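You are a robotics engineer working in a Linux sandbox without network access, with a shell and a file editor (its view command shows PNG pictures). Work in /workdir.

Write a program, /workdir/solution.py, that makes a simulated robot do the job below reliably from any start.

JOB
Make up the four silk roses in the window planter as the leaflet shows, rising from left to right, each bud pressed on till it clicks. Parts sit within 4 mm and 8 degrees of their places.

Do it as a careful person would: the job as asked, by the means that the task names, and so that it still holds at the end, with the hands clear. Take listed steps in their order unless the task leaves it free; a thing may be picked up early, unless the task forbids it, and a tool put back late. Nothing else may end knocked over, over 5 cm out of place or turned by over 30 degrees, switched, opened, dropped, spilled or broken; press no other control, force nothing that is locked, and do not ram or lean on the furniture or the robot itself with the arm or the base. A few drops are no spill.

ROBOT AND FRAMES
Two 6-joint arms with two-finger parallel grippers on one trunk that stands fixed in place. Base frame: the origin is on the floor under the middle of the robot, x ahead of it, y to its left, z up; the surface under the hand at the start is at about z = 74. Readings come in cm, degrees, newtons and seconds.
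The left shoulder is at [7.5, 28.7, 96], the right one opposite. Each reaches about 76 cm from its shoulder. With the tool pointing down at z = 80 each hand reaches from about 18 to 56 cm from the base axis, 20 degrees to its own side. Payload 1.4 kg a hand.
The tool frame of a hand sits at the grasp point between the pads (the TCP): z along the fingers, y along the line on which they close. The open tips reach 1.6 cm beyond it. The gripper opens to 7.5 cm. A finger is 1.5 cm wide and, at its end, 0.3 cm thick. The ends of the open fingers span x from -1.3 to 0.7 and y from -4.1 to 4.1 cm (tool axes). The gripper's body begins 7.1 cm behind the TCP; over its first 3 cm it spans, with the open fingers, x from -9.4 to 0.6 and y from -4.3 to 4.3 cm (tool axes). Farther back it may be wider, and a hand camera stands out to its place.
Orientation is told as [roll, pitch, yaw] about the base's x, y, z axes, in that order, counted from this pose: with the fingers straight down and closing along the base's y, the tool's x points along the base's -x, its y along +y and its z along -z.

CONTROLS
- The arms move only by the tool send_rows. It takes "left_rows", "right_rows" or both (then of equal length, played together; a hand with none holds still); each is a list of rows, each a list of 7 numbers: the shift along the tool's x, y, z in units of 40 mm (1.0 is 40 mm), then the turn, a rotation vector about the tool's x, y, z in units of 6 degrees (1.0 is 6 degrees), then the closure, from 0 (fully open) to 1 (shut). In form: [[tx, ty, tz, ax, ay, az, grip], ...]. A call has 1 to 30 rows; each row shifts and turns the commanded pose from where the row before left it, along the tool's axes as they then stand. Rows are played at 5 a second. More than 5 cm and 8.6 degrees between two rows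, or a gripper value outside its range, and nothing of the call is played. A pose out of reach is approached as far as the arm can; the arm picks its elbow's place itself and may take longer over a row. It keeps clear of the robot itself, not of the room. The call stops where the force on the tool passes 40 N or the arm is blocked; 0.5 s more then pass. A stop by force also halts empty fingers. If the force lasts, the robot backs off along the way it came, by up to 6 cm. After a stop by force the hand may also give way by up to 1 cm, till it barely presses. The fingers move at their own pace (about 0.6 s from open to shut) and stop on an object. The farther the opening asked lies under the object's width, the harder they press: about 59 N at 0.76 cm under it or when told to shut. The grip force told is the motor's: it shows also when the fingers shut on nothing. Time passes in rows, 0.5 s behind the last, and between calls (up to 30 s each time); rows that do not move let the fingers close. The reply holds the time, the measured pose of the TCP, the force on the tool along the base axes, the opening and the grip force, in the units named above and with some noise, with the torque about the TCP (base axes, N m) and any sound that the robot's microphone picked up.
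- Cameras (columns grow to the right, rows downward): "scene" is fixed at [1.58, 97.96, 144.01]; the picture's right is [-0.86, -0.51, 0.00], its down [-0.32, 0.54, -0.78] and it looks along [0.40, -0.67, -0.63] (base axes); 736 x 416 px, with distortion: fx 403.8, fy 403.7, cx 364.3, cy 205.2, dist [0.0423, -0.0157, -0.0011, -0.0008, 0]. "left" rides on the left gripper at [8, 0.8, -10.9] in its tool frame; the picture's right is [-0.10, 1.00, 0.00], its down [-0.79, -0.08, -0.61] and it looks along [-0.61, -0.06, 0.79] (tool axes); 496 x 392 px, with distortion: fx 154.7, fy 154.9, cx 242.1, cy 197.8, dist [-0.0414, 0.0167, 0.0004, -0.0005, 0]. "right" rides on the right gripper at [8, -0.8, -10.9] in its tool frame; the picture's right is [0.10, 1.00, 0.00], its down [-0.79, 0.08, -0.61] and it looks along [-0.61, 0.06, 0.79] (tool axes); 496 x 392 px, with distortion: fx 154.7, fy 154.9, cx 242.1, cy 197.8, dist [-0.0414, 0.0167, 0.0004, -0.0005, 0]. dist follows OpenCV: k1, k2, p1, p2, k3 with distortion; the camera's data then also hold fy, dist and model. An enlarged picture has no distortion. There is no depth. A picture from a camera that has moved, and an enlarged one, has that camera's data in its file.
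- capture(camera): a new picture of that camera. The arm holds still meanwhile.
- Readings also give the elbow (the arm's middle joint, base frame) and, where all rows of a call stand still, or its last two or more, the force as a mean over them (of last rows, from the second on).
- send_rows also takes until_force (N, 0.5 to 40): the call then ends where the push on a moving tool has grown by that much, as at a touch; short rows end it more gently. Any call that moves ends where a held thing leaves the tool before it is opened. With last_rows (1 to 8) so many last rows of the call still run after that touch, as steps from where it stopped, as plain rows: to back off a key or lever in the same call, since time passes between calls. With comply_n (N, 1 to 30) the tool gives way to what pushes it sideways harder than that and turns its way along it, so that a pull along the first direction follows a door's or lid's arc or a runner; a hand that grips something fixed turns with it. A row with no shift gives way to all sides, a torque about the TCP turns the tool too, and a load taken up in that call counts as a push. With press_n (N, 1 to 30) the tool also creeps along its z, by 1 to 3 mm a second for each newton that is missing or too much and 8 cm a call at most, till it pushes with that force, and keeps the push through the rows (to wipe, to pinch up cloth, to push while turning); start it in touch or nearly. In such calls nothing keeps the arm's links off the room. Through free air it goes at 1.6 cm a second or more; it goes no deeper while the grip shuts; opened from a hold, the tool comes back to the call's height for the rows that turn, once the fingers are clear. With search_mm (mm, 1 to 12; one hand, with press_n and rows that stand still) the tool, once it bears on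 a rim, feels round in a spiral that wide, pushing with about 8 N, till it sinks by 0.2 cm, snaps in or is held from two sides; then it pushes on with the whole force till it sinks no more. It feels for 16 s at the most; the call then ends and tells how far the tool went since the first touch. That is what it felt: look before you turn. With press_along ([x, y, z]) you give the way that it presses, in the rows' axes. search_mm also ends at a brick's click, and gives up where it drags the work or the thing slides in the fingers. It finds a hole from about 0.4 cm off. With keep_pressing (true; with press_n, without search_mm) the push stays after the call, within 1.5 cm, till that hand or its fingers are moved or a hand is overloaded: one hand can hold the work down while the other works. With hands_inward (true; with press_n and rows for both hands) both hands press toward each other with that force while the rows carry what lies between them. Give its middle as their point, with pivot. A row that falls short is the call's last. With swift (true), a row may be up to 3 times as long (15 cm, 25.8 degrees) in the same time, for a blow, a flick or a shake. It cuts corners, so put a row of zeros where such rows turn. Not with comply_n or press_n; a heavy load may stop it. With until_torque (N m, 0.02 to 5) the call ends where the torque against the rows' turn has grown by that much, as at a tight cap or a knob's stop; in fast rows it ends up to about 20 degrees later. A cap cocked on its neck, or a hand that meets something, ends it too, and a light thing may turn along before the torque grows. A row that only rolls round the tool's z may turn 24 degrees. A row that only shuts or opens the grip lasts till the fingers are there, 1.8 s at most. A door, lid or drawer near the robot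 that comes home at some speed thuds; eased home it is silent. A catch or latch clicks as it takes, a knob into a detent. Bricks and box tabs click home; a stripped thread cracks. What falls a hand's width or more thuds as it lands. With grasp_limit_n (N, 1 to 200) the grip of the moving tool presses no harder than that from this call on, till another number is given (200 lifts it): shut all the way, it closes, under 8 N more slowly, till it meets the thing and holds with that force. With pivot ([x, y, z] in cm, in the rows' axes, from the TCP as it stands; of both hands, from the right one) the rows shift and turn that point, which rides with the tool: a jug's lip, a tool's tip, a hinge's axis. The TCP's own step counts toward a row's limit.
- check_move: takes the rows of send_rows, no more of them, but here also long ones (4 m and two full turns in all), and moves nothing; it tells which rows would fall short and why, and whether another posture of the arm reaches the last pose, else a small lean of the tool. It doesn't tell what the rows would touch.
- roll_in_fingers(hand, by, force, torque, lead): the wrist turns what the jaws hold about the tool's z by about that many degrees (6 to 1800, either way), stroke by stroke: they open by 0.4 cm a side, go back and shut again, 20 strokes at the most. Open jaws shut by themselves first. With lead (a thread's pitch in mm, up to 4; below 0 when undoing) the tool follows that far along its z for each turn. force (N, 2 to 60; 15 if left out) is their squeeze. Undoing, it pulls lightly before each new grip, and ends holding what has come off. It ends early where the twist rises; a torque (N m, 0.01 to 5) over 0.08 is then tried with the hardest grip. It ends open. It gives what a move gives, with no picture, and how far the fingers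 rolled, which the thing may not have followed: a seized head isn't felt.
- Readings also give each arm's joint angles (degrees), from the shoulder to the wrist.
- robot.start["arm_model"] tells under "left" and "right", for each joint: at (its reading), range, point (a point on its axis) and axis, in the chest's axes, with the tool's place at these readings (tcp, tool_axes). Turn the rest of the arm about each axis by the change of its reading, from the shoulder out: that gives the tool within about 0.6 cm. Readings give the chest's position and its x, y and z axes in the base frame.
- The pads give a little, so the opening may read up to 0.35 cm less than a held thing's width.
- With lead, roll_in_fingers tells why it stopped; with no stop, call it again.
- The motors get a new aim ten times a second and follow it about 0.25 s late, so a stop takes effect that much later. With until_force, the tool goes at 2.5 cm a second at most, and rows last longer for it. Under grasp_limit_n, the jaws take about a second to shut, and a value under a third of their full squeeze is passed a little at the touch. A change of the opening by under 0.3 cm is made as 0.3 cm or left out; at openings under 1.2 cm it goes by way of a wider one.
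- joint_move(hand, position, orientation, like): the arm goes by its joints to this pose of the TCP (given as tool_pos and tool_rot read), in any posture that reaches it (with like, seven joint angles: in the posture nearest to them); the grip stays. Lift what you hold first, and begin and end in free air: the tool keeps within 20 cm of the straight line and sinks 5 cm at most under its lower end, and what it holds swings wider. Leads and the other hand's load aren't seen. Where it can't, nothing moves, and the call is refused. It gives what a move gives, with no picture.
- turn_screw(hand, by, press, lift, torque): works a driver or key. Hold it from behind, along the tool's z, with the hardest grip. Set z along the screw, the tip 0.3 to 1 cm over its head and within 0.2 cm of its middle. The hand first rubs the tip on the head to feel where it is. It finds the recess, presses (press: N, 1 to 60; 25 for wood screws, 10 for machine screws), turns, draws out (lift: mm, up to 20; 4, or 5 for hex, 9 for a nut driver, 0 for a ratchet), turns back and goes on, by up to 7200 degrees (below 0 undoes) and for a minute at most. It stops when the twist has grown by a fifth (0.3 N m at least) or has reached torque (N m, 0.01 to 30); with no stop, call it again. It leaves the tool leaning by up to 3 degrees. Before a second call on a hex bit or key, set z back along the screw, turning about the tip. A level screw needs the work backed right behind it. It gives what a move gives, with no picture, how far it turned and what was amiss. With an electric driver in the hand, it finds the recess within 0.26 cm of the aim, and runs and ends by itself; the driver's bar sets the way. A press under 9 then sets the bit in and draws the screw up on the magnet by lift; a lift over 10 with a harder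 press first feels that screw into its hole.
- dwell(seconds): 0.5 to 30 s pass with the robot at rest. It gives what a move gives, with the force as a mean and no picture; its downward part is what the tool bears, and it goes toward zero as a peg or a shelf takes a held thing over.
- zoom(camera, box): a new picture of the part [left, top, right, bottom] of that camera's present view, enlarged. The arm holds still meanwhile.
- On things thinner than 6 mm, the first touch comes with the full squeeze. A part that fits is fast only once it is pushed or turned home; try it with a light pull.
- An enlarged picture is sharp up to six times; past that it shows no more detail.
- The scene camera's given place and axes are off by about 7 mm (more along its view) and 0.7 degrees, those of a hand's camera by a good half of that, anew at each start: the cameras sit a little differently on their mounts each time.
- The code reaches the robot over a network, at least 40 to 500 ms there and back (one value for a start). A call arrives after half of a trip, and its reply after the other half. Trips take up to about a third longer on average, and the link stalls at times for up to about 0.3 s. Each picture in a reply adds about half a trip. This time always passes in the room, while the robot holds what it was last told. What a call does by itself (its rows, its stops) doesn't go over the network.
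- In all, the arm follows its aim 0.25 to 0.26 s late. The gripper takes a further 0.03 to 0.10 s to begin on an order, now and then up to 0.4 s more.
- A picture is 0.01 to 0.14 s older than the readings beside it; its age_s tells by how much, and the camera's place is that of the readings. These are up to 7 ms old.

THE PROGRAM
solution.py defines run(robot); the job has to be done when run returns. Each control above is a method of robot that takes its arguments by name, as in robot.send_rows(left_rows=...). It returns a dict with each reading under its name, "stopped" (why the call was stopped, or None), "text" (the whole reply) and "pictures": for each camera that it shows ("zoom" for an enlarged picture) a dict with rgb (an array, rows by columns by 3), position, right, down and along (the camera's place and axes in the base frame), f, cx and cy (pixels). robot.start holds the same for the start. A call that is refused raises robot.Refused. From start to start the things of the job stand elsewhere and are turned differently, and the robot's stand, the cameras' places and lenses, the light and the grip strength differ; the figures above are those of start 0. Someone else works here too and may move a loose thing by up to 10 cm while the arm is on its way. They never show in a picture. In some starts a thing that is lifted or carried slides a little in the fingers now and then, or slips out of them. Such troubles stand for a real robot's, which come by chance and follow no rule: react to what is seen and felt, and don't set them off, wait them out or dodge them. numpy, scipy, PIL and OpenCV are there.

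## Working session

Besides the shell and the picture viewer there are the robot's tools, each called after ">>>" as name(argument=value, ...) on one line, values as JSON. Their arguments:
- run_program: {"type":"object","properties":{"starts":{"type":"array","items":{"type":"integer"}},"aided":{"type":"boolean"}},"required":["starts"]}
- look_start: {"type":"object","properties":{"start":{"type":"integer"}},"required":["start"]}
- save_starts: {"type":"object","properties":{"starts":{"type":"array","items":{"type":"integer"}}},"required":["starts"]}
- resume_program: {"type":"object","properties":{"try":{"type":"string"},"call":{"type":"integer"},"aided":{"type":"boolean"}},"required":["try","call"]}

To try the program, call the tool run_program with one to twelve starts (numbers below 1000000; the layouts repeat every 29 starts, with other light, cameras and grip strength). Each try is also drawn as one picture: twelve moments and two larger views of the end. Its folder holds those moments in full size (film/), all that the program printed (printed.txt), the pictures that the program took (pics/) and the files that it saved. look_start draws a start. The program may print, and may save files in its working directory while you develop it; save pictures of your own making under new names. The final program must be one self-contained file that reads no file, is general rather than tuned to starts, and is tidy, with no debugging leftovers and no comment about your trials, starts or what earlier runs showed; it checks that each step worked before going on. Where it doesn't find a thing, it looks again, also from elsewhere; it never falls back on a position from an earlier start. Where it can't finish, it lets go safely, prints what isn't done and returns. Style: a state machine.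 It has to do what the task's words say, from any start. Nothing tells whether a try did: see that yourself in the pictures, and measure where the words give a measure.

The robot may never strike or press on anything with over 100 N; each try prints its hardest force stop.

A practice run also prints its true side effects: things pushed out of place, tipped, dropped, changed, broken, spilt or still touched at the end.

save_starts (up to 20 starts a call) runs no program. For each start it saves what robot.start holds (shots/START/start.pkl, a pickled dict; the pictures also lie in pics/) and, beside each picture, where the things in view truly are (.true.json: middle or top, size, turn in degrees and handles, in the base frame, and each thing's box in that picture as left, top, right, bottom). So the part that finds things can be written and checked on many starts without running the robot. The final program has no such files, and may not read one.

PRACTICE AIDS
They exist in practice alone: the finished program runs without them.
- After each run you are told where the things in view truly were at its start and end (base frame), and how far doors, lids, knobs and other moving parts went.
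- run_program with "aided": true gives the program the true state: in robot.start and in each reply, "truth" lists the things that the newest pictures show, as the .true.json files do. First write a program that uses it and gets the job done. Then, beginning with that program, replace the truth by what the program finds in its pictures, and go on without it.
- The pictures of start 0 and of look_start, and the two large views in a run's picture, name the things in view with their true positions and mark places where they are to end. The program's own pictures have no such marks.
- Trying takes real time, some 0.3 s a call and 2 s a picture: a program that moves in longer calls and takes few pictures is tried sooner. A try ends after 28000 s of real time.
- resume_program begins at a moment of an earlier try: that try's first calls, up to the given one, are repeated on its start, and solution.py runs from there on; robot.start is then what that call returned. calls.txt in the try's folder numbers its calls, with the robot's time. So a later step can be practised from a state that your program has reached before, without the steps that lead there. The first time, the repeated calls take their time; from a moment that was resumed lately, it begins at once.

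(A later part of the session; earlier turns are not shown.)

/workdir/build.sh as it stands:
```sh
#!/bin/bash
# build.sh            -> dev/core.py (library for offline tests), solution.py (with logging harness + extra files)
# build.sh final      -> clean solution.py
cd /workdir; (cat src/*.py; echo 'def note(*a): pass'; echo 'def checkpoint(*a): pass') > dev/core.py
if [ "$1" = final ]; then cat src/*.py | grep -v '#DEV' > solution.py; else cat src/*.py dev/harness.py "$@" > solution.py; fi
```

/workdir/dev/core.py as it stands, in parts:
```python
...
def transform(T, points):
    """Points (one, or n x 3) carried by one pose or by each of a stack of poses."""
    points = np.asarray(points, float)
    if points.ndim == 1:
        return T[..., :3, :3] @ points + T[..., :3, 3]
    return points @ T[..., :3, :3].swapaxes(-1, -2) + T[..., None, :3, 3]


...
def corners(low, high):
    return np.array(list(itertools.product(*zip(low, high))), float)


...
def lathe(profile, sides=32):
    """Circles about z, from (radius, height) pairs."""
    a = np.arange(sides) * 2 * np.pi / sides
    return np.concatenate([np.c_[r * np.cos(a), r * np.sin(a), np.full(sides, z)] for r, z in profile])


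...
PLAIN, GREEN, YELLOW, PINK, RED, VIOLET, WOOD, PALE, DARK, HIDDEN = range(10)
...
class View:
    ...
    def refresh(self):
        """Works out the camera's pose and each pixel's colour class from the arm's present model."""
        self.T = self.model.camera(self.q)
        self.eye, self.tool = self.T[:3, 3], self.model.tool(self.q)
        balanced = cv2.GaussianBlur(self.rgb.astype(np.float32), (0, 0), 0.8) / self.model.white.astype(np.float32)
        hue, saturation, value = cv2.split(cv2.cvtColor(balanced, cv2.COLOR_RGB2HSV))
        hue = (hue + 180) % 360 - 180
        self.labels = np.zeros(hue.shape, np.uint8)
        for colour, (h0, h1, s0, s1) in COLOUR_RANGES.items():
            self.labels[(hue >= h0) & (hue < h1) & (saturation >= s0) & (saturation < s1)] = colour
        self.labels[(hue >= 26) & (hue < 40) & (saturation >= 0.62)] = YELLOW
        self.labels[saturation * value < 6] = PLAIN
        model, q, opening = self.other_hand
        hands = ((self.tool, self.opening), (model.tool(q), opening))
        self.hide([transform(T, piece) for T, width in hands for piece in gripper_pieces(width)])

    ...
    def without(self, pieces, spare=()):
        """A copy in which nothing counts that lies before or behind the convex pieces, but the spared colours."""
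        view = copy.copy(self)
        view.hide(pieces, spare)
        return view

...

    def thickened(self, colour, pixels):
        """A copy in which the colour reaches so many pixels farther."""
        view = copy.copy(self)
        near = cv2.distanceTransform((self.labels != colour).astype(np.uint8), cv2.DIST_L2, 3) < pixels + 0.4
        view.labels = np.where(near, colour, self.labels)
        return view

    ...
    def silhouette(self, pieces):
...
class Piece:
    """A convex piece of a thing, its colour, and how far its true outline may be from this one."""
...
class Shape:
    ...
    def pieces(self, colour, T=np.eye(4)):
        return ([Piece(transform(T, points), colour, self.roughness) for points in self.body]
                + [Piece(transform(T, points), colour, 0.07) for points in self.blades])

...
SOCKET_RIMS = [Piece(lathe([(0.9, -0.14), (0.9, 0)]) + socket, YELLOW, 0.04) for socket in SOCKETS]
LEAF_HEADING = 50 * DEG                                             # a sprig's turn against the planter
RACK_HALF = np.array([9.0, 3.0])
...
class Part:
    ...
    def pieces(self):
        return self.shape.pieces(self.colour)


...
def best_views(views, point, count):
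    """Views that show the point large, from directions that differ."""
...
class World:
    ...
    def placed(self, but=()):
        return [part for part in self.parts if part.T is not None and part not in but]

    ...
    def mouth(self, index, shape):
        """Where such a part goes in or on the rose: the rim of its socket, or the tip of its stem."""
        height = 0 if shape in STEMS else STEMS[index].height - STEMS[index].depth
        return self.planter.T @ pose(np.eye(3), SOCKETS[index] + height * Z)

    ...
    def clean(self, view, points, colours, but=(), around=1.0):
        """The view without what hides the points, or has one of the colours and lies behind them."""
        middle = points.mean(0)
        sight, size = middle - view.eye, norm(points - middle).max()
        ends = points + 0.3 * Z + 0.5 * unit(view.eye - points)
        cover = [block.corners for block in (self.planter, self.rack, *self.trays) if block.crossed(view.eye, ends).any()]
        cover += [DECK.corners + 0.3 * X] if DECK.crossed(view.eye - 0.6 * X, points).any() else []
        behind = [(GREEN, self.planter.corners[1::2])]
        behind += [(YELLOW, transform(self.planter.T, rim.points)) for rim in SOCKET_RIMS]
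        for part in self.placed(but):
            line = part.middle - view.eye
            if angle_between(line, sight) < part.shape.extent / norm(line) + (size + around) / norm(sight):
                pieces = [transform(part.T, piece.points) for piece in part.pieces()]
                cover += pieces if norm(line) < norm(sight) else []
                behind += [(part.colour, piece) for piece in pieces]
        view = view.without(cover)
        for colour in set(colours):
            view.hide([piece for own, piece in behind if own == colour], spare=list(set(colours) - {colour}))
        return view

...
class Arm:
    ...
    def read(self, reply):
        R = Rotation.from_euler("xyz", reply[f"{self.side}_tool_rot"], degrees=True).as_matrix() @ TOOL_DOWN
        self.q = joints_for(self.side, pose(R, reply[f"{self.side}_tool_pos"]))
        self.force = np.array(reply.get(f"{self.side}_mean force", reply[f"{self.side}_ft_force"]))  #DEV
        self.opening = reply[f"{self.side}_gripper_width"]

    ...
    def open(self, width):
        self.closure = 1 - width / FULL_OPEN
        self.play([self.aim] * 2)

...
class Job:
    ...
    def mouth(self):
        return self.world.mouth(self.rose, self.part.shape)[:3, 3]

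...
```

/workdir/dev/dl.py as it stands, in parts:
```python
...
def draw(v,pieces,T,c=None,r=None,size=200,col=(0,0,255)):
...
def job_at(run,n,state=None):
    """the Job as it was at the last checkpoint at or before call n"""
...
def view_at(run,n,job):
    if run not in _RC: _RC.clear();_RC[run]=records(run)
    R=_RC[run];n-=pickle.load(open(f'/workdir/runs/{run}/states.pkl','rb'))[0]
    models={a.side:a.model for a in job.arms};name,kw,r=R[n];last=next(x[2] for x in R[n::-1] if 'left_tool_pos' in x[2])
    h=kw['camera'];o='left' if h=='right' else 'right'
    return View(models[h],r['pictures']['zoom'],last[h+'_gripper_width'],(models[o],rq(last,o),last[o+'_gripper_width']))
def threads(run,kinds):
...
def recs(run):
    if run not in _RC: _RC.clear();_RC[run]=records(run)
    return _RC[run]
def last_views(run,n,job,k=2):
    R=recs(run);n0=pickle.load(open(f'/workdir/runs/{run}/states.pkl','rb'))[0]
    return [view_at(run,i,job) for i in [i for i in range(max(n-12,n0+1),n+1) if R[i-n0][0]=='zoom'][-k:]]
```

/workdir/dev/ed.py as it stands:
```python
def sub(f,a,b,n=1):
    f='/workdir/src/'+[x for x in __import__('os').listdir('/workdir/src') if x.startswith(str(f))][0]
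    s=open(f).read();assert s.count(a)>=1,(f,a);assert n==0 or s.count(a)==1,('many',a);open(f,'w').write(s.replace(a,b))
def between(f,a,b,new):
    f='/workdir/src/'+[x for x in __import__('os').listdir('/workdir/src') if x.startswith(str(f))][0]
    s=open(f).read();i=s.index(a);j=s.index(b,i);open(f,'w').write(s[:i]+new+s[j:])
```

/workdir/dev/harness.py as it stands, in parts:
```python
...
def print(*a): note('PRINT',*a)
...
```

```bash
cd /workdir && cat src/80_job.py
```

```text
# ---------------------------------------------------------------------------------------------
# The job, as a state machine
# ---------------------------------------------------------------------------------------------

# Postures (degrees) that show the whole table and move every joint widely.
SURVEY_POSTURES = {
    "left": [(40, 15, 80, 65, 20, 35), (55, 25, 70, 65, 15, 80), (60, 10, 85, 75, 0, 0), (35, 30, 60, 80, 5, -35),
             (45, 20, 80, 50, -15, -40), (70, -10, 120, 65, 35, -70), (20, -20, 130, 20, -20, -65),
             (-15, 25, 90, 30, 40, -75), (-45, 20, 80, 70, -35, -85), (-30, -5, 95, 80, -20, -40),
             (-55, 15, 90, 75, -40, 85), (0, -20, 120, 55, 25, 80), (-20, 5, 120, 35, 0, -20),
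             (30, 0, 125, 45, 10, 55)],
    "right": [(-70, -15, 125, 80, -40, 80), (-25, 10, 85, 70, 0, 0), (-45, -15, 115, 60, -25, -80),
              (-15, 0, 95, 75, -30, -25), (30, -15, 125, 20, -25, -80), (30, 30, 60, 65, -40, -90),
              (40, 35, 65, 75, 35, -70), (60, -20, 125, 75, 25, -60), (55, 5, 95, 70, 40, 85),
              (45, 5, 110, 15, 30, 75), (35, 30, 65, 75, -5, 75), (20, 40, 85, 35, 0, 0), (0, 15, 115, 35, -10, -30)]}
PARKED = {"left": np.r_[60 * DEG, TUCKED], "right": np.r_[-40 * DEG, TUCKED]}
TRAVEL_PACE = 3.0
HOLD_SPREAD = [0.06, 0.1, 0.06, 0.15, 0.15, 0.15]
SLIP_SPREAD = [0.2, 0.2, 0.2, 0.25, 0.25, 0.25]
HOLD_SLIPS = np.radians(list(itertools.product((0, 18, -18, 36, -36), (0, 24, -24))))     # tilts and spins in the jaws
PATIENCE = 14                            # setbacks over one part, after which the job is given up


class State(Enum):
    SURVEY = auto()
    CHOOSE = auto()
    SEARCH = auto()
    PICK = auto()
    CARRY = auto()
    SET_DOWN = auto()
    AIM = auto()
    THREAD = auto()
    PRESS = auto()
    STRAIGHTEN = auto()
    RELEASE = auto()
    CHECK = auto()
    RECOVER = auto()
    FINISH = auto()
    DONE = auto()


FITTING = {State.CARRY, State.AIM, State.THREAD, State.PRESS, State.STRAIGHTEN, State.RELEASE, State.CHECK}


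class Job:
    """Each state is the method of that name, which returns the next state. A Trouble leads to RECOVER."""

    def __init__(self, robot):
        self.robot, self.arms = robot, [Arm(robot, side) for side in SHOULDER]
        self.arms[0].other, self.arms[1].other = self.arms[::-1]
        self.world = World()
        self.planner = Planner(self.world, self.arms)
        self.state, self.failed = State.SURVEY, None
        self.arm, self.rose = self.arms[0], 0
        self.part = self.grasp = self.target = None
        self.early = False               # whether the part is only being brought into the open
        self.trail = None                # where the part in work was last known to be
        self.poor_views = []             # places from which the other hand has watched in vain
        self.poor_grasps = []            # poses of the hand in which it has failed to take a part
        self.setbacks = np.zeros(4, int)                            # for each rose, since it last got a part

    def run(self):
        while self.state is not State.DONE:
            checkpoint(self)  #DEV
            try:
                self.state = getattr(self, self.state.name.lower())()
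            except (Trouble, self.robot.Refused) as trouble:
                print(f"{self.state.name.lower()}: {trouble}")
                self.setbacks[self.rose] += 1
                self.failed = self.failed if self.state is State.RECOVER else self.state
                self.state = State.RECOVER if self.setbacks[self.rose] < PATIENCE + 5 else State.DONE
        undone = [str(part) for part in self.world.parts if part.rose is None]
        print(f"Not fitted: {', '.join(undone)}." if undone else "All four roses are made up.")

    def open_steps(self):
        """Rose and pattern of each part that is still to be fitted in the leaflet's present step."""
        counts = [len(self.world.rose(rose)) for rose in range(4)]
        return [(rose, part) for rose, part in enumerate(self.world.parts[4 * min(counts):][:4])
                if counts[rose] == min(counts)]

    def lost(self):
        return [part for part in self.world.parts if part.T is None and part is not self.arm.part]

    def mouth(self):
        return self.world.mouth(self.rose, self.part.shape)[:3, 3]

    # Moves and looks

    def travel(self, arm, q):
        if abs(q - arm.q).max() > DEG:
            path = self.planner.route(arm, q) if self.world.mapped else np.linspace(arm.q, q, 20)[1:]
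            if path is None:
                raise Trouble(f"the {arm.side} arm has no free way")
            arm.follow(path, TRAVEL_PACE)

    def park(self, arm):
        self.travel(arm, PARKED[arm.side])

    def approach(self, arm, tool):
        """Travels to a pose of the hand, once the other arm has made way."""
        if self.planner.in_the_way(arm, tool):
            self.park(arm.other)
        self.travel(arm, arm.model.joints(tool))

    def go_to_see(self, arms, point, distance, slope, tried, **options):
        """Brings one of the arms to where it sees the point well, and returns that arm."""
        for _ in range(4):
            choices = [(*self.planner.viewpoint(arm, point, distance, slope, tried, **options), arm) for arm in arms]
            cost, tool, arm = min(choices, key=lambda choice: choice[0])
            if cost < np.inf:
                arm.closure, eye = 0, (tool @ arm.model.camera_in_tool())[:3, 3]
                note('viewpoint', arm.side, cost, eye - point)  #DEV
                if arm.other in arms and self.planner.in_the_way(arm, tool):
                    self.park(arm.other)
                if (path := self.planner.route(arm, arm.model.joints(tool))) is not None:
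                    arm.follow(path, TRAVEL_PACE)
                    return arm
                tried = [*tried, eye, eye]
        raise Trouble("there is no place to look from")

    def watch_rose(self, tool):
        """Lets the other hand watch the rose from the side, past the fingers of the working hand at this pose."""
        arm, shape, point = self.arm, self.part.shape, self.mouth() + Z
        half, own_sight = shape.grip_width / 2, unit((point - (tool @ arm.model.camera_in_tool())[:3, 3])[:2])
        fingers = [Block(tool, [-1.3, y, -3], [0.6, y + 0.5, 1.6]) for y in (-half - 0.5, half)]

        def drawback(eyes):
            hidden = sum(finger.crossed(eyes[:, None], transform(tool @ arm.hold, shape.marrow)) for finger in fingers)
            alike = (unit((point - eyes)[:, :2]) @ own_sight) ** 2
            return 4 * hidden.mean(1) ** 2 + 1.2 * alike / (1.01 - alike)

        self.go_to_see([arm.other], point, 20, 28 * DEG, self.poor_views, drawback=drawback,
                       but=[self.part, *self.world.rose(self.rose)], other_tool=np.array([tool, arm.tool]))

    def look_around(self, spot, radius):
        """Views of the table around the spot, from four sides."""
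        spot, views = np.r_[spot[:2], TABLE_Z + 3], []
        for _ in range(4):
            arm = self.go_to_see([arm for arm in self.arms if not arm.part], spot, 14 + 0.7 * radius, 50 * DEG,
                                 tried=[view.eye for view in views])
            views.append(arm.look(spot + lathe([(radius, -3), (radius, 3)]), 0))
        return views

    def tour(self):
        """Views of the whole table; after a setback, from other places than before."""
        views, turn = [], np.eye(6)[0] * 7 * np.sin(2 * self.setbacks[self.rose])
        for arm in self.arms:
            self.park(arm.other)
            arm.closure = 0
            for q in np.radians(SURVEY_POSTURES[arm.side] + turn):
                if not self.world.mapped or self.planner.gaps(arm, arm.model.tool(q), FULL_OPEN).min() > 2:
                    self.travel(arm, q)
                    views += [arm.zoom(box) for box in WIDE_BOXES]
        return views

    def find_lost(self, views):
        """Looks for the lost parts in the views, and again from nearby wherever their colours show."""
        self.world.find_parts(views, self.lost())
        for colour in {part.colour for part in self.lost()}:
            for spot in self.world.unexplained(views, colour)[:2]:
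                if any(part.colour == colour for part in self.lost()):
                    note('closer', colour, spot)  #DEV
                    self.world.find_parts(views + self.look_around(spot, 8), self.lost())

    def see_hold(self, views):
        """Measures how the part sits in the fingers, from the hand's own view and any others."""
        arm, part = self.arm, self.part
        views = [self.world.clean(view, transform(arm.held, part.shape.marrow), [part.colour]) for view in views]
        hold, tool = arm.hold, arm.tool
        best = locate(part.shape.pieces(part.colour, hold), tool, views[0], HOLD_SPREAD[:3])
        for tilt, spin in HOLD_SLIPS if best.agreement < 0.75 else ():
            slipped = turned(about(1, tilt), 0.8 * Z) @ arm.hold @ spun(spin)
            fit = fit_outline(part.shape.pieces(part.colour, slipped), tool, views[:1], SLIP_SPREAD, 0.8, 9)
            if fit.merit > 1.3 * best.merit:
                best, hold = fit, inverse(tool) @ fit.T @ slipped
                note('slipped', tilt / DEG, spin / DEG, fit)  #DEV
        T = measure(part.shape.pieces(part.colour, hold), arm.tool, views, HOLD_SPREAD)
        if T is None:
            raise Trouble(f"the {part} doesn't show in the hand")
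        note('hold', rotvec((inverse(arm.tool) @ T @ hold @ inverse(arm.hold))[:3, :3]) / DEG, 'at', transform(inverse(arm.tool) @ T @ hold, part.shape.grip_heights[0] * Z), arm.opening)  #DEV
        arm.hold = inverse(arm.tool) @ T @ hold

    def see_planter(self, arm):
        return self.world.confirm_planter(arm.look(transform(self.world.planter.T, SOCKETS), 3))

    def let_go(self, lift):
        arm, tool = self.arm, self.arm.tool
        self.part.T, arm.part = arm.held, None
        self.trail = self.part.middle
        arm.relax()
        arm.open(self.part.shape.open_width)
        arm.rise(tool, lift)

    # States

    def survey(self):
        """Calibrates the arms and maps the table."""
        world, models, views = self.world, [arm.model for arm in self.arms], self.tour()
        agreeing, spots = calibrate_arms(models, views)
        note('agreeing', agreeing)  #DEV
        if agreeing < 200:
            raise Trouble("the pictures have too little in common")
        level = levelling(spots)
        for model in models:
            own = [view for view in views if view.model is model]
            model.move_world(level)
            balance_white(model, own)
            own[0].refresh()
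            calibrate_fingers(model, [own[::2], own[1::2]])
        for view in views:
            view.refresh()
        world.find_leaflet(transform(level, spots))
        world.find_rack(views)
        world.find_planter(views)
        if not world.mapped:
            raise Trouble("the leaflet, the rack or the planter doesn't show")
        world.find_trays(views)
        self.find_lost(views)
        world.find_room()
        return State.CHOOSE

    def choose(self):
        """Chooses the next part, the hand that takes it, and the grasp. A troublesome part waits for its fellows.

        Before the first stem goes in, parts that the roses would shut in are brought into the open.
        """
        world, steps = self.world, [step for step in self.open_steps() if self.setbacks[step[0]] < PATIENCE]
        if not steps:
            return State.FINISH
        early = [] if any(part.rose is not None for part in world.parts) else self.planner.shut_in()
        early = [(rose, part) for rose, part in early if self.setbacks[rose] < PATIENCE // 2]
        self.rose, pattern = min(early or steps, key=lambda step: self.setbacks[step[0]] // 4)
        self.early, parts = bool(early), [pattern] if early else world.loose_like(pattern, self.rose)
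        if not parts:
            raise Trouble(f"no {pattern} is to be seen")
        cost, self.part, self.arm, self.grasp = self.planner.best_grasp(parts, self.rose, self.poor_grasps, self.early)
        note('choose', self.part, self.part.middle, 'tilt', angle_between(self.part.T[:3, 2], Z) / DEG, self.arm.side, cost)  #DEV
        if cost == np.inf:
            self.trail, self.part.T = self.part.middle, None
            raise Trouble(f"no hand can take the {self.part}")
        return State.PICK

    def search(self):
        """Looks for the planter if it has been moved, and for lost parts: where they were, then everywhere."""
        world = self.world
        if not world.planter_sure:
            world.find_planter(self.look_around(world.planter.T[:3, 3], 24))
            if not world.planter_sure:
                raise Trouble("the planter doesn't show")
        if self.arm.part:
            return State.CARRY
        if self.lost() and self.trail is not None:
            self.find_lost(self.look_around(self.trail, 15))
        if self.lost():
            self.find_lost(self.tour())
        return State.CHOOSE

    def pick(self):
        """Comes down on the part, looking at it on the way, grips it and lifts it."""
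        arm, part, shape, planned = self.arm, self.part, self.part.shape, self.part.T @ self.grasp
        lift = HOVER if self.world.perch(part) is None else shape.hover
        self.trail, self.poor_views, arm.clicked = part.middle, [], False
        self.poor_grasps.append(planned)

        def grasp_in_sight():
            if not self.world.confirm(part, arm.look(transform(part.T, shape.skin), 1.5)):
                raise Trouble(f"the {part} is no longer where it was")
            return shifted(planned, transform(part.T @ self.grasp - planned, Z))

        arm.closure = 1 - shape.open_width / FULL_OPEN
        self.approach(arm, raised(planned, HOVER))
        if not self.see_planter(arm):
            raise Trouble("the planter is no longer where it was")
        tool = grasp_in_sight()
        for attempt, tolerance in enumerate((0.25, 0.35, 0.6)):
            arm.poise(raised(tool, 0.6 * HOVER), 0.2)
            arm.line(tool if attempt else grasp_in_sight(), 0.5)
            tool = grasp_in_sight()
            note('at grasp', (arm.tool - tool)[:3, 3])  #DEV
            if norm((tool - arm.tool)[:3, 3]) < tolerance:
                break
        else:
            raise Trouble(f"the hand doesn't get down to the {part}")
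        arm.grip(shape.grip_force)
        note('gripped', arm.opening, (inverse(part.T @ self.grasp) @ arm.tool)[:3, 3])  #DEV
        if not arm.spans(shape):
            part.T = None
            raise Trouble(f"the fingers have missed the {part}")
        arm.part, arm.hold, part.T = part, inverse(arm.tool) @ part.T, None
        arm.rise(arm.tool, lift)
        self.see_hold([arm.look(transform(arm.held, shape.skin), 1.5)])
        self.poor_grasps.pop()
        return State.CARRY

    def carry(self):
        """Brings the part over its rose, where the other hand watches, or else over a free spot."""
        arm, part, setbacks = self.arm, self.part, self.setbacks[self.rose]
        aside = self.early or len(self.poor_views) > 2 or setbacks >= PATIENCE
        self.target, final = self.planner.best_place(arm, self.rose, aside)
        note('carry', final, self.target[:3, 3], self.target[:3, 2], arm.model.joints(self.target @ inverse(arm.hold)) / DEG)  #DEV
        if not final:
            self.approach(arm, raised(self.target @ inverse(arm.hold), HOVER))
            return State.SET_DOWN
        hover = shifted(self.target, part.shape.hover * Z) @ inverse(arm.hold)
        rise = next((rise for rise in (6, 4, 2) if arm.model.slack(shifted(hover, rise * Z)) > 4 * DEG), 0.5)
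        self.approach(arm, shifted(hover, rise * Z))
        if not self.see_planter(arm):
            raise Trouble("the planter is no longer where it was")
        self.watch_rose(hover)
        arm.poise(hover, 0.3)
        return State.AIM

    def set_down(self):
        """Sets the part down on the table, by touch, and checks where it stands."""
        arm, part = self.arm, self.part
        arm.poise(shifted(self.target, 2 * Z) @ inverse(arm.hold), 0.3)
        for height in (-0.3, -0.6, -0.9, -1.3, -1.7, -2.2):
            lag = arm.lower(shifted(self.target, height * Z))
            note('down', height, lag, arm.force)  #DEV
            if lag > 0.9 or 0.45 < lag < 0.3 - height:
                break
        self.let_go(HOVER)
        if not self.world.confirm(part, arm.look(transform(part.T, part.shape.skin), 2.0)):
            raise Trouble(f"the {part} has not stayed as it was set down")
        self.setbacks[self.rose] += 1
        return State.CHOOSE

    def aim(self):
        """Lines the part up with its socket or stem, both seen in the same two pictures."""
        arm, part, world = self.arm, self.part, self.world
        for _ in range(4):
            points = np.vstack([transform(arm.held, part.shape.skin), self.mouth() - 3 * Z])
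            views = [hand.look(points, 1.5) for hand in (arm, arm.other)]
            self.see_hold(views)
            offset = world.rose_offset(self.rose, part, arm.held, views)
            if offset is None:
                raise Trouble(f"the place for the {part} doesn't show")
            seats, R = shifted(self.planner.seats(part, self.rose), offset), arm.held[:3, :3]
            self.target = seats[(seats[:, :3, 0] @ R[:, 0]).argmax()]
            if part.shape is not SPRIG:
                self.target[:3, :3] = swing(R[:, 2], Z) @ R
            hover = shifted(self.target, part.shape.hover * Z)
            shift, turn = norm((hover - arm.held)[:3, 3]), norm(rotvec(hover[:3, :3].T @ R))
            note('aim off', (hover - arm.held)[:3, 3], turn / DEG)  #DEV
            arm.poise(hover @ inverse(arm.hold), 0.09)
            if shift < 0.8 and turn < 5 * DEG:
                return State.THREAD
        raise Trouble(f"the {part} can't be lined up")

    def thread(self):
        """Lowers the part onto its seat in steps. Where it lags it is caught, and a tremble may free it."""
        arm, depth = self.arm, self.part.shape.depth
        for height in [*(h for h in depth - np.array([0.7, 1.3, 2.2, 4.2, 6.2]) if h > 0.2), -0.3]:
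            goal = shifted(self.target, height * Z)
            lag = arm.lower(goal)
            note('thread', height - depth, (arm.held - goal)[:3, 3], arm.force)  #DEV
            if min(lag, height + lag) > 0.45:
                lag = arm.lower(goal, settle=True)
                note(' tremble', (arm.held - goal)[:3, 3], arm.force)  #DEV
            if lag > 1.0:
                break
        if height + lag > 0.45:
            raise Trouble(f"the {self.part} is caught {height + lag:.1f} cm above its seat")
        return State.PRESS if self.part.shape is BUD else State.RELEASE

    def press(self):
        """Presses the bud down, harder and harder, till it clicks."""
        arm = self.arm
        arm.goal = arm.q
        for force in range(6, 31, 3):
            if not arm.clicked:
                arm.bear(-force * Z)
                note('press', force, (arm.held - self.target)[:3, 3], arm.force, arm.opening)  #DEV
        arm.bear(0 * Z)
        return State.STRAIGHTEN if arm.clicked else State.RELEASE

    def straighten(self):
        """Turns the finished rose by its bud till the leaves point as they should."""
        arm, sprig = self.arm, self.world.rose(self.rose)[1]
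        for _ in range(3):
            views = [hand.look(transform(sprig.T, SPRIG.skin), 1.5) for hand in (arm, arm.other)]
            twist = self.world.rose_twist(self.rose, views)
            if twist is None or abs(twist) < 3.5 * DEG:
                break
            tool = turned(about(2, -twist), arm.held[:3, 3]) @ arm.tool
            if arm.model.slack(shifted(tool, np.outer([0, BUD.hover], Z))).min() < 2 * DEG:
                break
            arm.line(tool, 0.5)
        return State.RELEASE

    def release(self):
        self.let_go(self.part.shape.hover)
        self.poor_views = []
        return State.CHECK

    def check(self):
        """Checks that the part sits where it should; if it doesn't, it counts as loose and is taken anew."""
        arm, part, world = self.arm, self.part, self.world
        part.T = seat = pose(self.target[:3, :3], self.planner.seats(part, self.rose)[0, :3, 3])
        if self.poor_views:
            self.watch_rose(arm.tool)
        points = np.vstack([transform(seat, part.shape.skin), seat[:3, 3] - 3 * Z])
        views = [hand.look(points, 1.5) for hand in (arm, arm.other)]
        offset = world.rose_offset(self.rose, part, seat, views)
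        T = measure(above(part.pieces(), TABLE_Z + PLANTER_HEIGHT - seat[2, 3]), seat,
                    [world.clean(view, points[:-1], [part.colour], [part, *world.rose(self.rose)]) for view in views],
                    [0.05, 0.05, 0.15, 0.15, 0.15, 0.15])
        note('sits', offset, None if T is None else rotvec(T[:3, :3] @ seat[:3, :3].T) / DEG)  #DEV
        if not (part.shape is BUD and arm.clicked):
            if offset is None or T is None:
                raise Trouble(f"the {part} doesn't show on its seat")
            turn = norm(rotvec(T[:3, :3] @ seat[:3, :3].T) * [1, 1, part.shape is SPRIG])
            if part.shape is BUD or norm(offset) > 0.6 or turn > 7 * DEG:
                part.T = T
                self.setbacks[self.rose] += 1
                return State.CHOOSE
        part.rose, self.setbacks[self.rose], self.trail = self.rose, 0, None
        return State.CHOOSE

    def recover(self):
        """Takes stock after a setback, lifts the hand clear, and goes on from what is known."""
        arm, part, world = self.arm, self.part, self.world
        given_up = self.setbacks[self.rose] >= PATIENCE
        if self.failed is State.SURVEY:
            return State.DONE if self.setbacks[self.rose] > 2 else State.SURVEY
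        on_rose = self.failed in FITTING and norm(arm.held[:2, 3] - self.mouth()[:2]) < 2.5
        self.poor_views.append(arm.other.model.camera(arm.other.q)[:3, 3])
        if arm.part:
            arm.grip(part.shape.grip_force)
            if arm.opening < 0.15:
                self.trail, arm.part = arm.held[:3, 3], None
        if arm.part and on_rose and arm.clicked:
            return State.RELEASE
        if part and not arm.part:
            arm.open(max(part.shape.open_width, arm.opening))
        arm.relax()
        if self.failed is State.PICK:
            arm.rise(arm.tool, self.trail[2] + part.shape.height / 2 + HOVER - arm.tool[2, 3])
        elif on_rose or self.failed is State.SET_DOWN:
            arm.rise(arm.tool, (self.target - arm.held)[2, 3] + max(part.shape.hover, 3))
        if on_rose and not arm.part:
            if len(self.poor_views) < 4:
                return State.CHECK
            part.T = None
        planter_there = world.planter_sure and all(self.see_planter(hand) for hand in self.arms)
        if not given_up and (not planter_there or self.lost()):
            return State.SEARCH
        return State.CARRY if arm.part else State.CHOOSE

    def finish(self):
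        for arm in (self.arm.other, self.arm):
            self.park(arm)
        return State.DONE


def run(robot):
    Job(robot).run()
```

```bash
cd /workdir && cat dev/t_moss.py; cat dev/dl.py; cat dev/harness.py; ls runs | tail -30; df -h /workdir | tail -1
```

```text
from dl import *
ims=[]
def hsv(v):
    b=cv2.GaussianBlur(v.rgb.astype(np.float32),(0,0),0.8)/v.model.white.astype(np.float32);return cv2.split(cv2.cvtColor(b,cv2.COLOR_RGB2HSV))
def show(v,W,c,r=7):
    h,s,val=hsv(v);top=(v.silhouette([W.planter.corners[1::2]])>0)&(v.labels==GREEN)
    if top.sum()<50: return
    m=np.median(s[top]);print('sat',np.percentile(s[top],[10,25,50,75,90]),'hue',np.percentile(h[top],[10,50,90]),'val',np.percentile(val[top],[10,50,90]))
    p=[Piece(c+0.01*lathe([(1,0),(1,1)]),GREEN,0)];ims.append(draw(v,p,np.eye(4),c,r,240));u=copy.copy(v)
    u.rgb=cv2.applyColorMap(np.clip((s-m)*600+90,0,255).astype(np.uint8),cv2.COLORMAP_JET)[...,::-1].copy();ims.append(draw(u,p,np.eye(4),c,r,240))
run='016_start8';j=job_at(run,1500);R=recs(run);c=np.array([42.8,32.2,79.6])
V=[view_at(run,n,j) for n in range(345,470) if R[n][0]=='zoom']
for v in best_views(V,c,6): show(v,j.world,c)
for s in (2,3,11,17,22,23,24,25,26):
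    run=f'016_start{s}';n=threads(run,['calyx'])[0][0];j=job_at(run,n);v=last_views(run,n,j)[0];show(v,j.world,j.mouth()-6*Z,9)
ims+=[ims[0]*0]*(-len(ims)%6)
cv2.imwrite('../pics/m.png',np.vstack([np.hstack(ims[i:i+6]) for i in range(0,len(ims),6)]))
from core import *
import pickle,sys,time,json,glob
sys.path.insert(0,'..');from mont import mont
np.set_printoptions(precision=2,suppress=True,linewidth=220)
def records(run):
    out=[]
    with open(f'/workdir/runs/{run}/rec.pkl','rb') as f:
        while True:
            try: out.append(pickle.load(f))
            except Exception: return out
def rq(r,h): return joints_for(h,pose(Rotation.from_euler('xyz',r[h+'_tool_rot'],degrees=True).as_matrix()@TOOL_DOWN,r[h+'_tool_pos']))
def load(run,cal=True,models=None):
    if models is None:
        models={h:ArmModel(h) for h in SHOULDER}
        if cal:
            for h,(e,w,*f) in pickle.load(open(f'/workdir/dev/cal/{"L" if cal==2 else ""}{run}.pkl','rb')).items():
                models[h].set_errors(e);models[h].white=w
                if f: models[h].fingers=f[0]
    V=[]
    for n,(name,kw,r) in enumerate(records(run)):
        if 'left_tool_pos' in r: last=r
        if name=='zoom':
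            h=kw['camera'];o='left' if h=='right' else 'right'
            v=View(models[h],r['pictures']['zoom'],last[h+'_gripper_width'],(models[o],rq(last,o),last[o+'_gripper_width']));v.n=n;v.box=kw['box'];V.append(v)
    return models,V
def truth(s):
    seen={}
    for f in sorted(glob.glob(f'/workdir/shots/{s%29}/pics/*.true.json')):
        for t in json.load(open(f))['things']: seen[(t['name'],tuple(t['centre']))]=t
    return [seen[k] for k in sorted(seen)]
def tri(obs):
    A=np.zeros((3,3));b=np.zeros(3)
    for v,p in obs:
        d=v.rays(p);M=np.eye(3)-np.outer(d,d);A+=M;b+=M@v.eye
    x=np.linalg.solve(A,b);return x,np.array([norm(np.cross(x-v.eye,v.rays(p))) for v,p in obs])
def plane_view(v,o,ex,ey,w,h,s=60,grid=True):
    """warp picture onto plane o+a*ex+b*ey, a in w, b in h (b up)"""
    a,b=np.meshgrid(np.arange(w[0],w[1],1/s),np.arange(h[1],h[0],-1/s))
    px=v.project(o+a[...,None]*ex+b[...,None]*ey).astype(np.float32)
    im=cv2.remap(v.rgb[...,::-1].copy(),px[...,0],px[...,1],cv2.INTER_CUBIC);im=(255*(im/255.)**.7).astype(np.uint8)
    if grid:
        for x in np.arange(np.ceil(w[0]),w[1]):
            im[::3,int(round((x-w[0])*s))]=(255,255,0);cv2.putText(im,f'{x:.0f}',(int((x-w[0])*s)+2,10),0,.35,(0,0,255))
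        for y in np.arange(np.floor(h[1]),h[0],-1):
            im[int(round((h[1]-y)*s)),::3]=(255,255,0);cv2.putText(im,f'{y:.0f}',(0,int((h[1]-y)*s)-2),0,.35,(0,0,255))
    return im
def draw(v,pieces,T,c=None,r=None,size=200,col=(0,0,255)):
    P=transform(T,np.concatenate([p.points for p in pieces]))
    c=(P.min(0)+P.max(0))/2 if c is None else c
    r=r or norm(P-c).max()*1.2
    s=size/2/(r*v.f/max(v.depth(c),1));p=v.project(c);up=unit(v.project(c+0.3*Z+0.02*X)-p);R=np.array([[-up[1],up[0]],[-up[0],-up[1]]])*s
    A=np.c_[R,size/2-R@p]
    src=v.rgb[...,::-1].copy();src[v.labels==HIDDEN,0]=np.minimum(src[v.labels==HIDDEN,0],215)+40
    im=cv2.warpAffine(src,A,(size,size),flags=cv2.INTER_CUBIC);im=(255*(im/255.)**.75).astype(np.uint8)
    pts=outline(v,pieces,T)[0]
    for q in v.project(pts)@A[:,:2].T+A[:,2]:
        x,y=np.rint(q).astype(int)
        if 0<=x<size and 0<=y<size: im[y,x]=col if pieces[0].colour not in(RED,PINK) else (255,255,0)
    return im
def text(im,t,y=10): cv2.putText(im,t,(2,y),0,.38,(255,0,0));return im
def true_pose(t,shape):
    return pose(about(2,t['yaw']*DEG),np.array(t['centre'])-shape.middle)
def aims(run):
    """per send_rows call: (n, side, aim joint rows, q after, reply, kw)"""
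    R=records(run);r=R[0][2];T={h:forward(h,rq(r,h)) for h in SHOULDER};out=[]
    for n,(name,kw,r) in enumerate(R):
        if name!='send_rows': continue
        for h in SHOULDER:
            A=[]
            for row in kw.get(h+'_rows',[]):
                row=np.array(row);T[h]=T[h]@pose(rot(row[3:6]*6*DEG),row[:3]*4);A.append(joints_for(h,T[h]))
            if A: out.append((n,h,np.array(A),rq(r,h),r,kw))
    return out
def job_at(run,n,state=None):
    """the Job as it was at the last checkpoint at or before call n"""
    import core
    g=dict(core.__dict__);src=open('/workdir/dev/harness.py').read();exec(src,g)
    f=open(f'/workdir/runs/{run}/states.pkl','rb');hit=None
    while True:
        try: r=pickle.load(f)
        except EOFError: break
        if r[0]<=n and state in (None,r[1]): hit=r
    return g['_thaw'](hit[2],None)
def views_of(run,job):
    n0=pickle.load(open(f'/workdir/runs/{run}/states.pkl','rb'))[0]
    return {v.n+n0:v for v in load(run,models={a.side:a.model for a in job.arms})[1]}
_RC={}
def view_at(run,n,job):
    if run not in _RC: _RC.clear();_RC[run]=records(run)
    R=_RC[run];n-=pickle.load(open(f'/workdir/runs/{run}/states.pkl','rb'))[0]
    models={a.side:a.model for a in job.arms};name,kw,r=R[n];last=next(x[2] for x in R[n::-1] if 'left_tool_pos' in x[2])
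    h=kw['camera'];o='left' if h=='right' else 'right'
    return View(models[h],r['pictures']['zoom'],last[h+'_gripper_width'],(models[o],rq(last,o),last[o+'_gripper_width']))
def threads(run,kinds):
    L=open(f'/workdir/runs/{run}/log.txt').read().split('\n');out=[]
    for i,l in enumerate(L):
        if l.startswith('choose'): kind=l.split('[')[0].split()[-1]
        if l.startswith('== THREAD') and kind in kinds:
            j=i+1;T=[]
            while not L[j].startswith(('==','END')): T.append(L[j]);j+=1
            out.append((int(l.split()[3]),any('caught' in x for x in T)))
    return out
def recs(run):
    if run not in _RC: _RC.clear();_RC[run]=records(run)
    return _RC[run]
def last_views(run,n,job,k=2):
    R=recs(run);n0=pickle.load(open(f'/workdir/runs/{run}/states.pkl','rb'))[0]
    return [view_at(run,i,job) for i in [i for i in range(max(n-12,n0+1),n+1) if R[i-n0][0]=='zoom'][-k:]]


# ---- dev harness ----
import pickle as _pk, traceback as _tb, time as _time, io as _io, base64 as _b64, re as _re, zlib as _zl
np.set_printoptions(precision=2,suppress=True,linewidth=220)
class Rec:
    def __init__(s,robot,n=0): s.robot=robot;s.start=robot.start;s.Refused=robot.Refused;s.n=n;s.f=open('rec.pkl','wb');s.t=robot.start.get('time',0);_pk.dump(('start',{},robot.start),s.f)
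    def __getattr__(s,name):
        def call(**kw):
            r=getattr(s.robot,name)(**kw);s.n+=1;s.t=r.get('time',s.t)
            if r.get('stopped') or 'out of reach' in r['text']: note('STOP',r['text'][:260])
            if name!='zoom' or KEEP_PICS: _pk.dump((name,kw,r),s.f);s.f.flush()
            if name!='zoom' and _snd(r['text']): note('SOUND',_snd(r['text']))
            return r
        return call
def _snd(t): return ' '.join(l for l in t.splitlines() if _re.search('sound|heard|click|thud|crack',l.lower()))[:150]
def sound(arm): return ''
def _fmt(a):
    if isinstance(a,Fit): return f'<{a.agreement:.2f} '+' '.join(f'{f:.1f}/{s:.1f}' for f,s in zip(a.found,a.sought))+f' d{a.doubt:.2f} #{getattr(a,"pic","")}>'
    return f'{a:.2f}' if isinstance(a,float) else str(a)
def note(*a):
    for x in a:
        if isinstance(x,Fit) and not hasattr(x,'pic'):
            _G['k']=x.pic=_G.get('k',0)+1
            pieces,views=x.used
            if views: cv2.imwrite(f'f{x.pic}.jpg',np.hstack([_draw(v,pieces,x.T,f'{x.pic} {a[0]}') for v in views[:4]]),[cv2.IMWRITE_JPEG_QUALITY,92])
    _G['log'].write(' '.join(map(_fmt,a))+'\n');_G['log'].flush()
def print(*a): note('PRINT',*a)
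def _draw(v,pieces,T,title,size=300):
    P=transform(T,np.concatenate([p.points for p in pieces]));c=(P.min(0)+P.max(0))/2;r=norm(P-c).max()*1.1+1
    s=size/2/(r*v.f/max(v.depth(c),1));p=v.project(c);up=unit(v.project(c+0.3*Z+0.02*X)-p);R=np.array([[-up[1],up[0]],[-up[0],-up[1]]])*s
    A=np.c_[R,size/2-R@p];src=v.rgb[...,::-1].copy();h=v.labels==HIDDEN;src[h,0]=np.minimum(src[h,0],225)+30
    im=cv2.warpAffine(src,A,(size,size),flags=cv2.INTER_CUBIC);im=(255*(im/255.)**.7).astype(np.uint8)
    for q in v.project(outline(v,pieces,T)[0])@A[:,:2].T+A[:,2]:
        x,y=np.rint(q).astype(int)
        if 0<=x<size and 0<=y<size: im[y,x]=(255,255,255) if (x+y)%2 else (0,0,255)
    cv2.putText(im,title,(2,12),0,.45,(255,0,0));return im
_fit=fit_outline
def fit_outline(pieces,T,views,*a,**k):
    f=_fit(pieces,T,views,*a,**k);f.used=pieces,views;return f
_G={};KEEP_PICS=True;RESUME=None;STOP=None
_SH=STEMS+[SPRIG,CALYX,RING,BUD]
_CL={c.__name__:c for c in (Job,Arm,ArmModel,World,Planner,Part,Block)}
def _freeze(job):
    objs=[];ids={}
    class P(_pk.Pickler):
        def persistent_id(s,o):
            if isinstance(o,Rec): return ('robot',0)
            if isinstance(o,Shape): return ('shape',_SH.index(o))
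            if isinstance(o,State): return ('state',o.name)
            if type(o).__name__ in _CL:
                if id(o) not in ids: ids[id(o)]=len(objs);objs.append(o)
                return ('obj',ids[id(o)])
    out=[];objs.append(job);ids[id(job)]=0
    for o in objs:
        b=_io.BytesIO();P(b).dump({k:v for k,v in o.__dict__.items() if k!='dbg'});out.append((type(o).__name__,b.getvalue()))
    return _zl.compress(_pk.dumps(out))
def _thaw(data,robot):
    data=_pk.loads(_zl.decompress(data));objs=[object.__new__(_CL[n]) for n,_ in data]
    class U(_pk.Unpickler):
        def persistent_load(s,p): return {'robot':lambda i:robot,'shape':_SH.__getitem__,'state':State.__getitem__,'obj':objs.__getitem__}[p[0]](p[1])
    for o,(_,b) in zip(objs,data): o.__dict__.update(U(_io.BytesIO(b)).load())
    return objs[0]
class _Stop(Exception): pass
def checkpoint(job):
    r=job.robot;done=sum(p.rose is not None for p in job.world.parts)
    note(f'== {job.state.name} call {r.n} t {r.t:.0f} cpu {_time.process_time():.0f} done {done}')
    _pk.dump((r.n,job.state.name,_freeze(job)),_G['st']);_G['st'].flush()
    if STOP and STOP(job,done): raise _Stop
def run(robot):
    _G['log']=open('log.txt','w');_G['st']=open('states.pkl','wb');job=None
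    try:
        if RESUME: job=_thaw(_b64.b64decode(RESUME[1]),Rec(robot,RESUME[0]));patch(job)
        else: job=Job(Rec(robot))
        job.run()
    except _Stop: note('stopped by harness')
    except Exception: note('CRASH',_tb.format_exc())
    note('END done',sum(p.rose is not None for p in job.world.parts),'t',job.robot.t,'cpu',_time.process_time())
def patch(job): pass
013_start15
013_start16
013_start17
013_start18
013_start19
013_start20
013_start21
013_start22
013_start23
014_start0
014_start1
014_start3
014_start4
014_start6
014_start8
015_start0
015_start3
015_start8
016_start11
016_start17
016_start2
016_start22
016_start23
016_start24
016_start25
016_start26
016_start27
016_start28
016_start3
016_start8
/dev/vda        252G   11G   72G  13% /
```

```bash
cd /workdir && grep -hE "twist" runs/016*/log.txt | head -60
```

```text
twist <0.94 8.3/8.3 d0.13 #378> [-0.96  6.96 11.23  4.34 -6.11  6.28 -1.1   3.43  8.41  1.68 -1.82  3.67]
twist <0.95 10.3/10.3 d0.14 #409> [-3.14  2.47 11.15  0.66 -9.89  2.09 -3.52  8.93  3.48  6.79 -7.85  8.71]
twist <0.94 9.2/9.3 d0.14 #410> [ 0.56  2.17  9.41  0.88 -6.89  1.76 -1.27  7.71  6.15  6.61 -6.7   7.49]
twist <0.92 18.3/19.3 d0.13 #448> [  6.82  14.5    7.06  14.43  -8.49   2.85   7.8   11.02   7.98  11.1  -13.34   0.94]
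twist <0.94 17.1/17.8 d0.14 #449> [  0.29  14.01   0.62  13.83  -9.78   4.04   0.94   9.98  10.89   1.41 -13.21   0.99]
twist <0.94 20.6/21.5 d0.13 #479> [  0.16  16.99  11.14   1.44  -3.03   3.87  -0.2    9.96  12.17   0.28 -15.61   0.11]
twist <0.90 6.2/6.5 d0.15 #440> [ -0.12   2.99   8.58   0.56 -14.15   0.31  -1.2    4.14  10.29   1.74  -1.61   4.51]
twist <0.95 15.2/15.5 d0.13 #460> [ 0.75 13.22  1.04 13.09 -7.92  3.32  0.3   9.65 11.94  0.52 -3.88  0.69]
twist <0.91 11.3/11.8 d0.14 #514> [-4.39  7.67 13.74  0.23 -4.69  7.9  -5.58  8.57 10.23  0.16 -5.71  8.46]
twist <0.84 11.6/13.3 d0.14 #515> [ 1.21  6.86  2.99  3.33 -7.85  0.46  0.51  6.37  6.68  0.26 -9.57  0.28]
twist <0.90 4.4/4.4 d0.15 #550> [  0.     0.    15.     0.   -15.     0.     1.51   3.15  18.33   0.78  -6.83   2.93]
twist <0.93 6.9/6.9 d0.14 #410> [ -0.5    5.59   4.41   4.59  -3.94   4.88  -1.31   5.01  13.05   2.19 -12.05   0.2 ]
twist <0.92 13.6/14.3 d0.14 #430> [-0.04  8.9   6.15  5.95 -5.54  8.34  1.17 10.44  8.02  0.96 -2.63  2.8 ]
twist <0.95 13.7/13.8 d0.14 #450> [ -0.24  11.81   0.25  11.68  -5.75   7.17  -0.09   5.38   0.01   5.85 -11.89   0.91]
twist <0.91 16.9/18.0 d0.14 #470> [-0.44 12.75  6.35  2.89 -2.04  4.66  0.1   2.8   9.49  0.22 -0.35  2.98]
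twist <0.95 9.4/9.5 d0.14 #411> [ -1.73   6.34   6.45   3.23  -5.69   4.7   -0.66   8.01   9.72   0.89 -11.67   0.7 ]
twist <0.96 13.1/13.2 d0.13 #431> [-1.9  11.7  10.81  0.35 -2.09 11.66 -1.38  7.93 11.16  0.48 -1.57  7.69]
twist <0.93 18.1/19.1 d0.13 #451> [-0.82 14.36  5.85  1.17 -8.45  1.66 -0.96 10.59 12.15  0.32 -1.63  5.95]
twist <0.93 20.8/21.9 d0.13 #471> [-0.52 16.68  7.91  2.05 -6.86  2.53 -0.54  7.66 15.03  0.46 -3.74  1.23]
twist <0.94 8.8/8.9 d0.15 #391> [ 1.43  6.11  3.29  5.75 -4.79  2.48  1.61  7.46 11.84  1.04 -0.29  2.44]
twist <0.93 13.8/14.4 d0.13 #411> [  0.61  10.97   0.86  10.72  -5.85   3.69   0.13   7.05  11.05   0.44 -11.46   0.49]
twist <0.89 15.7/17.2 d0.13 #431> [ 0.17 10.89  8.17  0.9  -3.73  2.79 -0.64  9.86 12.67  0.41 -1.27  3.58]
twist <0.93 19.2/20.1 d0.13 #461> [-5.13 15.4   5.33  1.29 -5.33 15.25 -5.31  9.78 11.85  0.02 -7.64  1.08]
twist <0.93 19.5/20.4 d0.13 #462> [-0.46 15.86  6.37  2.03 -0.64 15.86 -0.52  9.3  11.38  0.27 -0.64  9.38]
twist <0.97 15.6/15.7 d0.13 #409> [ -1.64  14.17  -1.17  13.27  -1.94  13.85  -1.01   4.85   4.55   1.91 -12.43   1.68]
twist <0.93 17.9/18.9 d0.14 #429> [ 0.51 14.16  0.74 14.19 -6.67  3.61  0.22  8.34  0.35  8.32 -9.92  0.3 ]
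twist <0.89 20.1/22.1 d0.13 #449> [  2.96  14.06   6.     4.93  -5.66   3.01   2.72   9.11  11.09   0.53 -11.25   0.19]
twist <0.94 9.0/9.1 d0.14 #483> [ -0.77   7.5   14.47   2.5   -8.76   5.42  -1.08   5.24  15.8    0.05 -11.65   1.79]
twist <0.92 17.8/18.8 d0.13 #446> [  0.01  13.86   9.29   1.07  -8.5    1.3    0.     0.    15.     0.   -15.     0.  ]
twist <0.93 20.3/21.3 d0.13 #466> [ -1.39  16.54   6.88   2.17  -9.16   2.08   1.25   1.45   9.75   0.93 -13.12   1.37]
twist <0.88 5.0/5.1 d0.14 #486> [  0.     0.    15.     0.   -13.65   0.    -0.91   3.44  14.56   2.71 -10.24   0.88]
twist <0.96 13.5/13.6 d0.13 #519> [ -0.49  11.8   -0.28  12.08  -0.66  11.91  -0.65   6.14  -0.54   6.19 -12.11   0.61]
```

```bash
cd /workdir/dev && cat > t_moss2.py <<'E'
from dl import *
def hsv(v):
    b=cv2.GaussianBlur(v.rgb.astype(np.float32),(0,0),0.8)/v.model.white.astype(np.float32);return cv2.split(cv2.cvtColor(b,cv2.COLOR_RGB2HSV))
for run in [f'016_start{s}' for s in (2,3,8,11,17,23,24,25,26,28)]+[f'014_start{s}' for s in (0,1,4,6)]:
    th=threads(run,['calyx','sprig'])
    for n,_ in th[3:6:2]:
        j=job_at(run,n);W=j.world
        for v in last_views(run,n,j):
            h,s,val=hsv(v)
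            known=[transform(p.T,x.points) for p in W.placed() if p.colour==GREEN for x in p.pieces()]+[transform(j.arm.held,x.points) for x in j.part.pieces()]
            K=v.silhouette(known);k=int(0.5*v.f/20)*2+1
            top=(cv2.erode(v.silhouette([W.planter.corners[1::2]]),np.ones((k,k)))>0)&(v.labels==GREEN)&(cv2.dilate(K,np.ones((k,k)))==0)
            own=(cv2.erode(K,np.ones((5,5)))>0)&(v.labels==GREEN)
            if top.sum()>100 and own.sum()>100:
                print(run,n,v.model.side[0],top.sum(),'top s',np.percentile(s[top],[5,50,95]),'h',np.percentile(h[top],[5,50,95]).round(),'v',np.percentile(val[top],[5,50,95]).round(),'| parts s',np.percentile(s[own],[10,50,90]),'h',np.percentile(h[own],[10,50,90]).round(),'v',np.percentile(val[own],[10,50,90]).round())
E
python t_moss2.py
```

```text
016_start2 400 l 2960 top s [0.3  0.34 0.37] h [80. 83. 86.] v [44. 49. 55.] | parts s [0.43 0.55 0.63] h [82. 88. 94.] v [36. 57. 83.]
016_start8 505 l 447 top s [0.28 0.3  0.33] h [76. 79. 83.] v [44. 47. 48.] | parts s [0.41 0.52 0.64] h [81. 89. 94.] v [41. 55. 77.]
016_start11 378 l 1259 top s [0.27 0.29 0.31] h [81. 83. 86.] v [56. 60. 64.] | parts s [0.34 0.47 0.59] h [82. 90. 96.] v [37. 54. 80.]
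016_start17 310 l 898 top s [0.25 0.28 0.31] h [81. 86. 91.] v [51. 56. 60.] | parts s [0.42 0.53 0.68] h [81. 89. 97.] v [33. 45. 61.]
016_start17 373 l 3642 top s [0.23 0.26 0.3 ] h [83. 90. 96.] v [45. 49. 52.] | parts s [0.38 0.49 0.61] h [83. 91. 97.] v [28. 41. 65.]
016_start23 495 l 843 top s [0.24 0.26 0.28] h [83. 85. 88.] v [51. 56. 58.] | parts s [0.35 0.47 0.59] h [84. 91. 97.] v [36. 49. 83.]
016_start25 427 l 147 top s [0.26 0.28 0.3 ] h [80. 84. 88.] v [52. 54. 57.] | parts s [0.36 0.49 0.65] h [80. 89. 95.] v [46. 65. 84.]
016_start28 370 l 920 top s [0.25 0.27 0.28] h [86. 88. 91.] v [43. 48. 51.] | parts s [0.39 0.49 0.59] h [85. 93. 99.] v [29. 38. 55.]
014_start4 313 r 151 top s [0.2  0.2  0.21] h [88. 92. 94.] v [63. 66. 67.] | parts s [0.38 0.47 0.61] h [83. 91. 96.] v [40. 51. 72.]
```

```bash
cd /workdir && python - <<'E'
import sys;sys.path.insert(0,'dev')
from ed import *
sub(20,'''        hue = (hue + 180) % 360 - 180
        self.labels = np.zeros(hue.shape, np.uint8)
''','''        hue = (hue + 180) % 360 - 180
        self.labels, self.saturation = np.zeros(hue.shape, np.uint8), saturation
''')
sub(20,'''    def thickened(self, colour, pixels):''','''    def without_moss(self, piece):
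        """A copy in which the dull green of the planter's top, which this piece covers, counts as plain."""
        view = copy.copy(self)
        green = (self.labels == GREEN) & (self.silhouette([piece]) > 0)
        moss = np.median(np.r_[self.saturation[green & (self.saturation < 0.4)], np.full(100, 0.3)])
        view.labels = np.where(green & (self.saturation < moss + 0.08), PLAIN, self.labels)
        return view

    def thickened(self, colour, pixels):''')
sub(50,'''        behind = [(GREEN, self.planter.corners[1::2])]
        behind += [(YELLOW''','''        behind = [(GREEN, self.planter.corners[1::2])] * OLD[0]  #DEV
        behind += [(YELLOW''')
sub(50,'''        view = view.without(cover)
''','''        view = (view if OLD[0] else view.without_moss(transform(self.planter.T, MOSS))).without(cover)
''')
sub(25,'''LEAF_HEADING =''','''MOSS = corners([-16.5, -4.5, 4.0], [16.5, 4.5, 5.3])
OLD = [0]  #DEV
LEAF_HEADING =''')
E
./build.sh && cd dev && cat > t_moss3.py <<'E'
from dl import *
ims=[]
def show(v,W,c,r=7):
    p=[Piece(c+0.01*lathe([(1,0),(1,1)]),GREEN,0)];ims.append(draw(v,p,np.eye(4),c,r,240));u=v.without_moss(transform(W.planter.T,MOSS))
    u.rgb=np.dstack([(u.labels==GREEN)*255]*3).astype(np.uint8);ims.append(draw(u,p,np.eye(4),c,r,240))
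run='016_start8';j=job_at(run,1500);R=recs(run);c=np.array([42.8,32.2,79.6])
V=[view_at(run,n,j) for n in range(345,470) if R[n][0]=='zoom']
for v in best_views(V,c,6): show(v,j.world,c)
for s in (2,3,11,17,22,23,24,25,26):
    run=f'016_start{s}';L=open(f'../runs/{run}/log.txt').read().split('\n')
    ns=[int(l.split()[3]) for l in L if l.startswith('== CHOOSE') and l.endswith('done 5')]
    if not ns: continue
    n=ns[0];j=job_at(run,n);v=last_views(run,n,j)[0];show(v,j.world,j.mouth()-6*Z,7)
ims+=[ims[0]*0]*(-len(ims)%6)
cv2.imwrite('../pics/m.png',np.vstack([np.hstack(ims[i:i+6]) for i in range(0,len(ims),6)]))
E
python t_moss3.py
```

```text
(no output)
```

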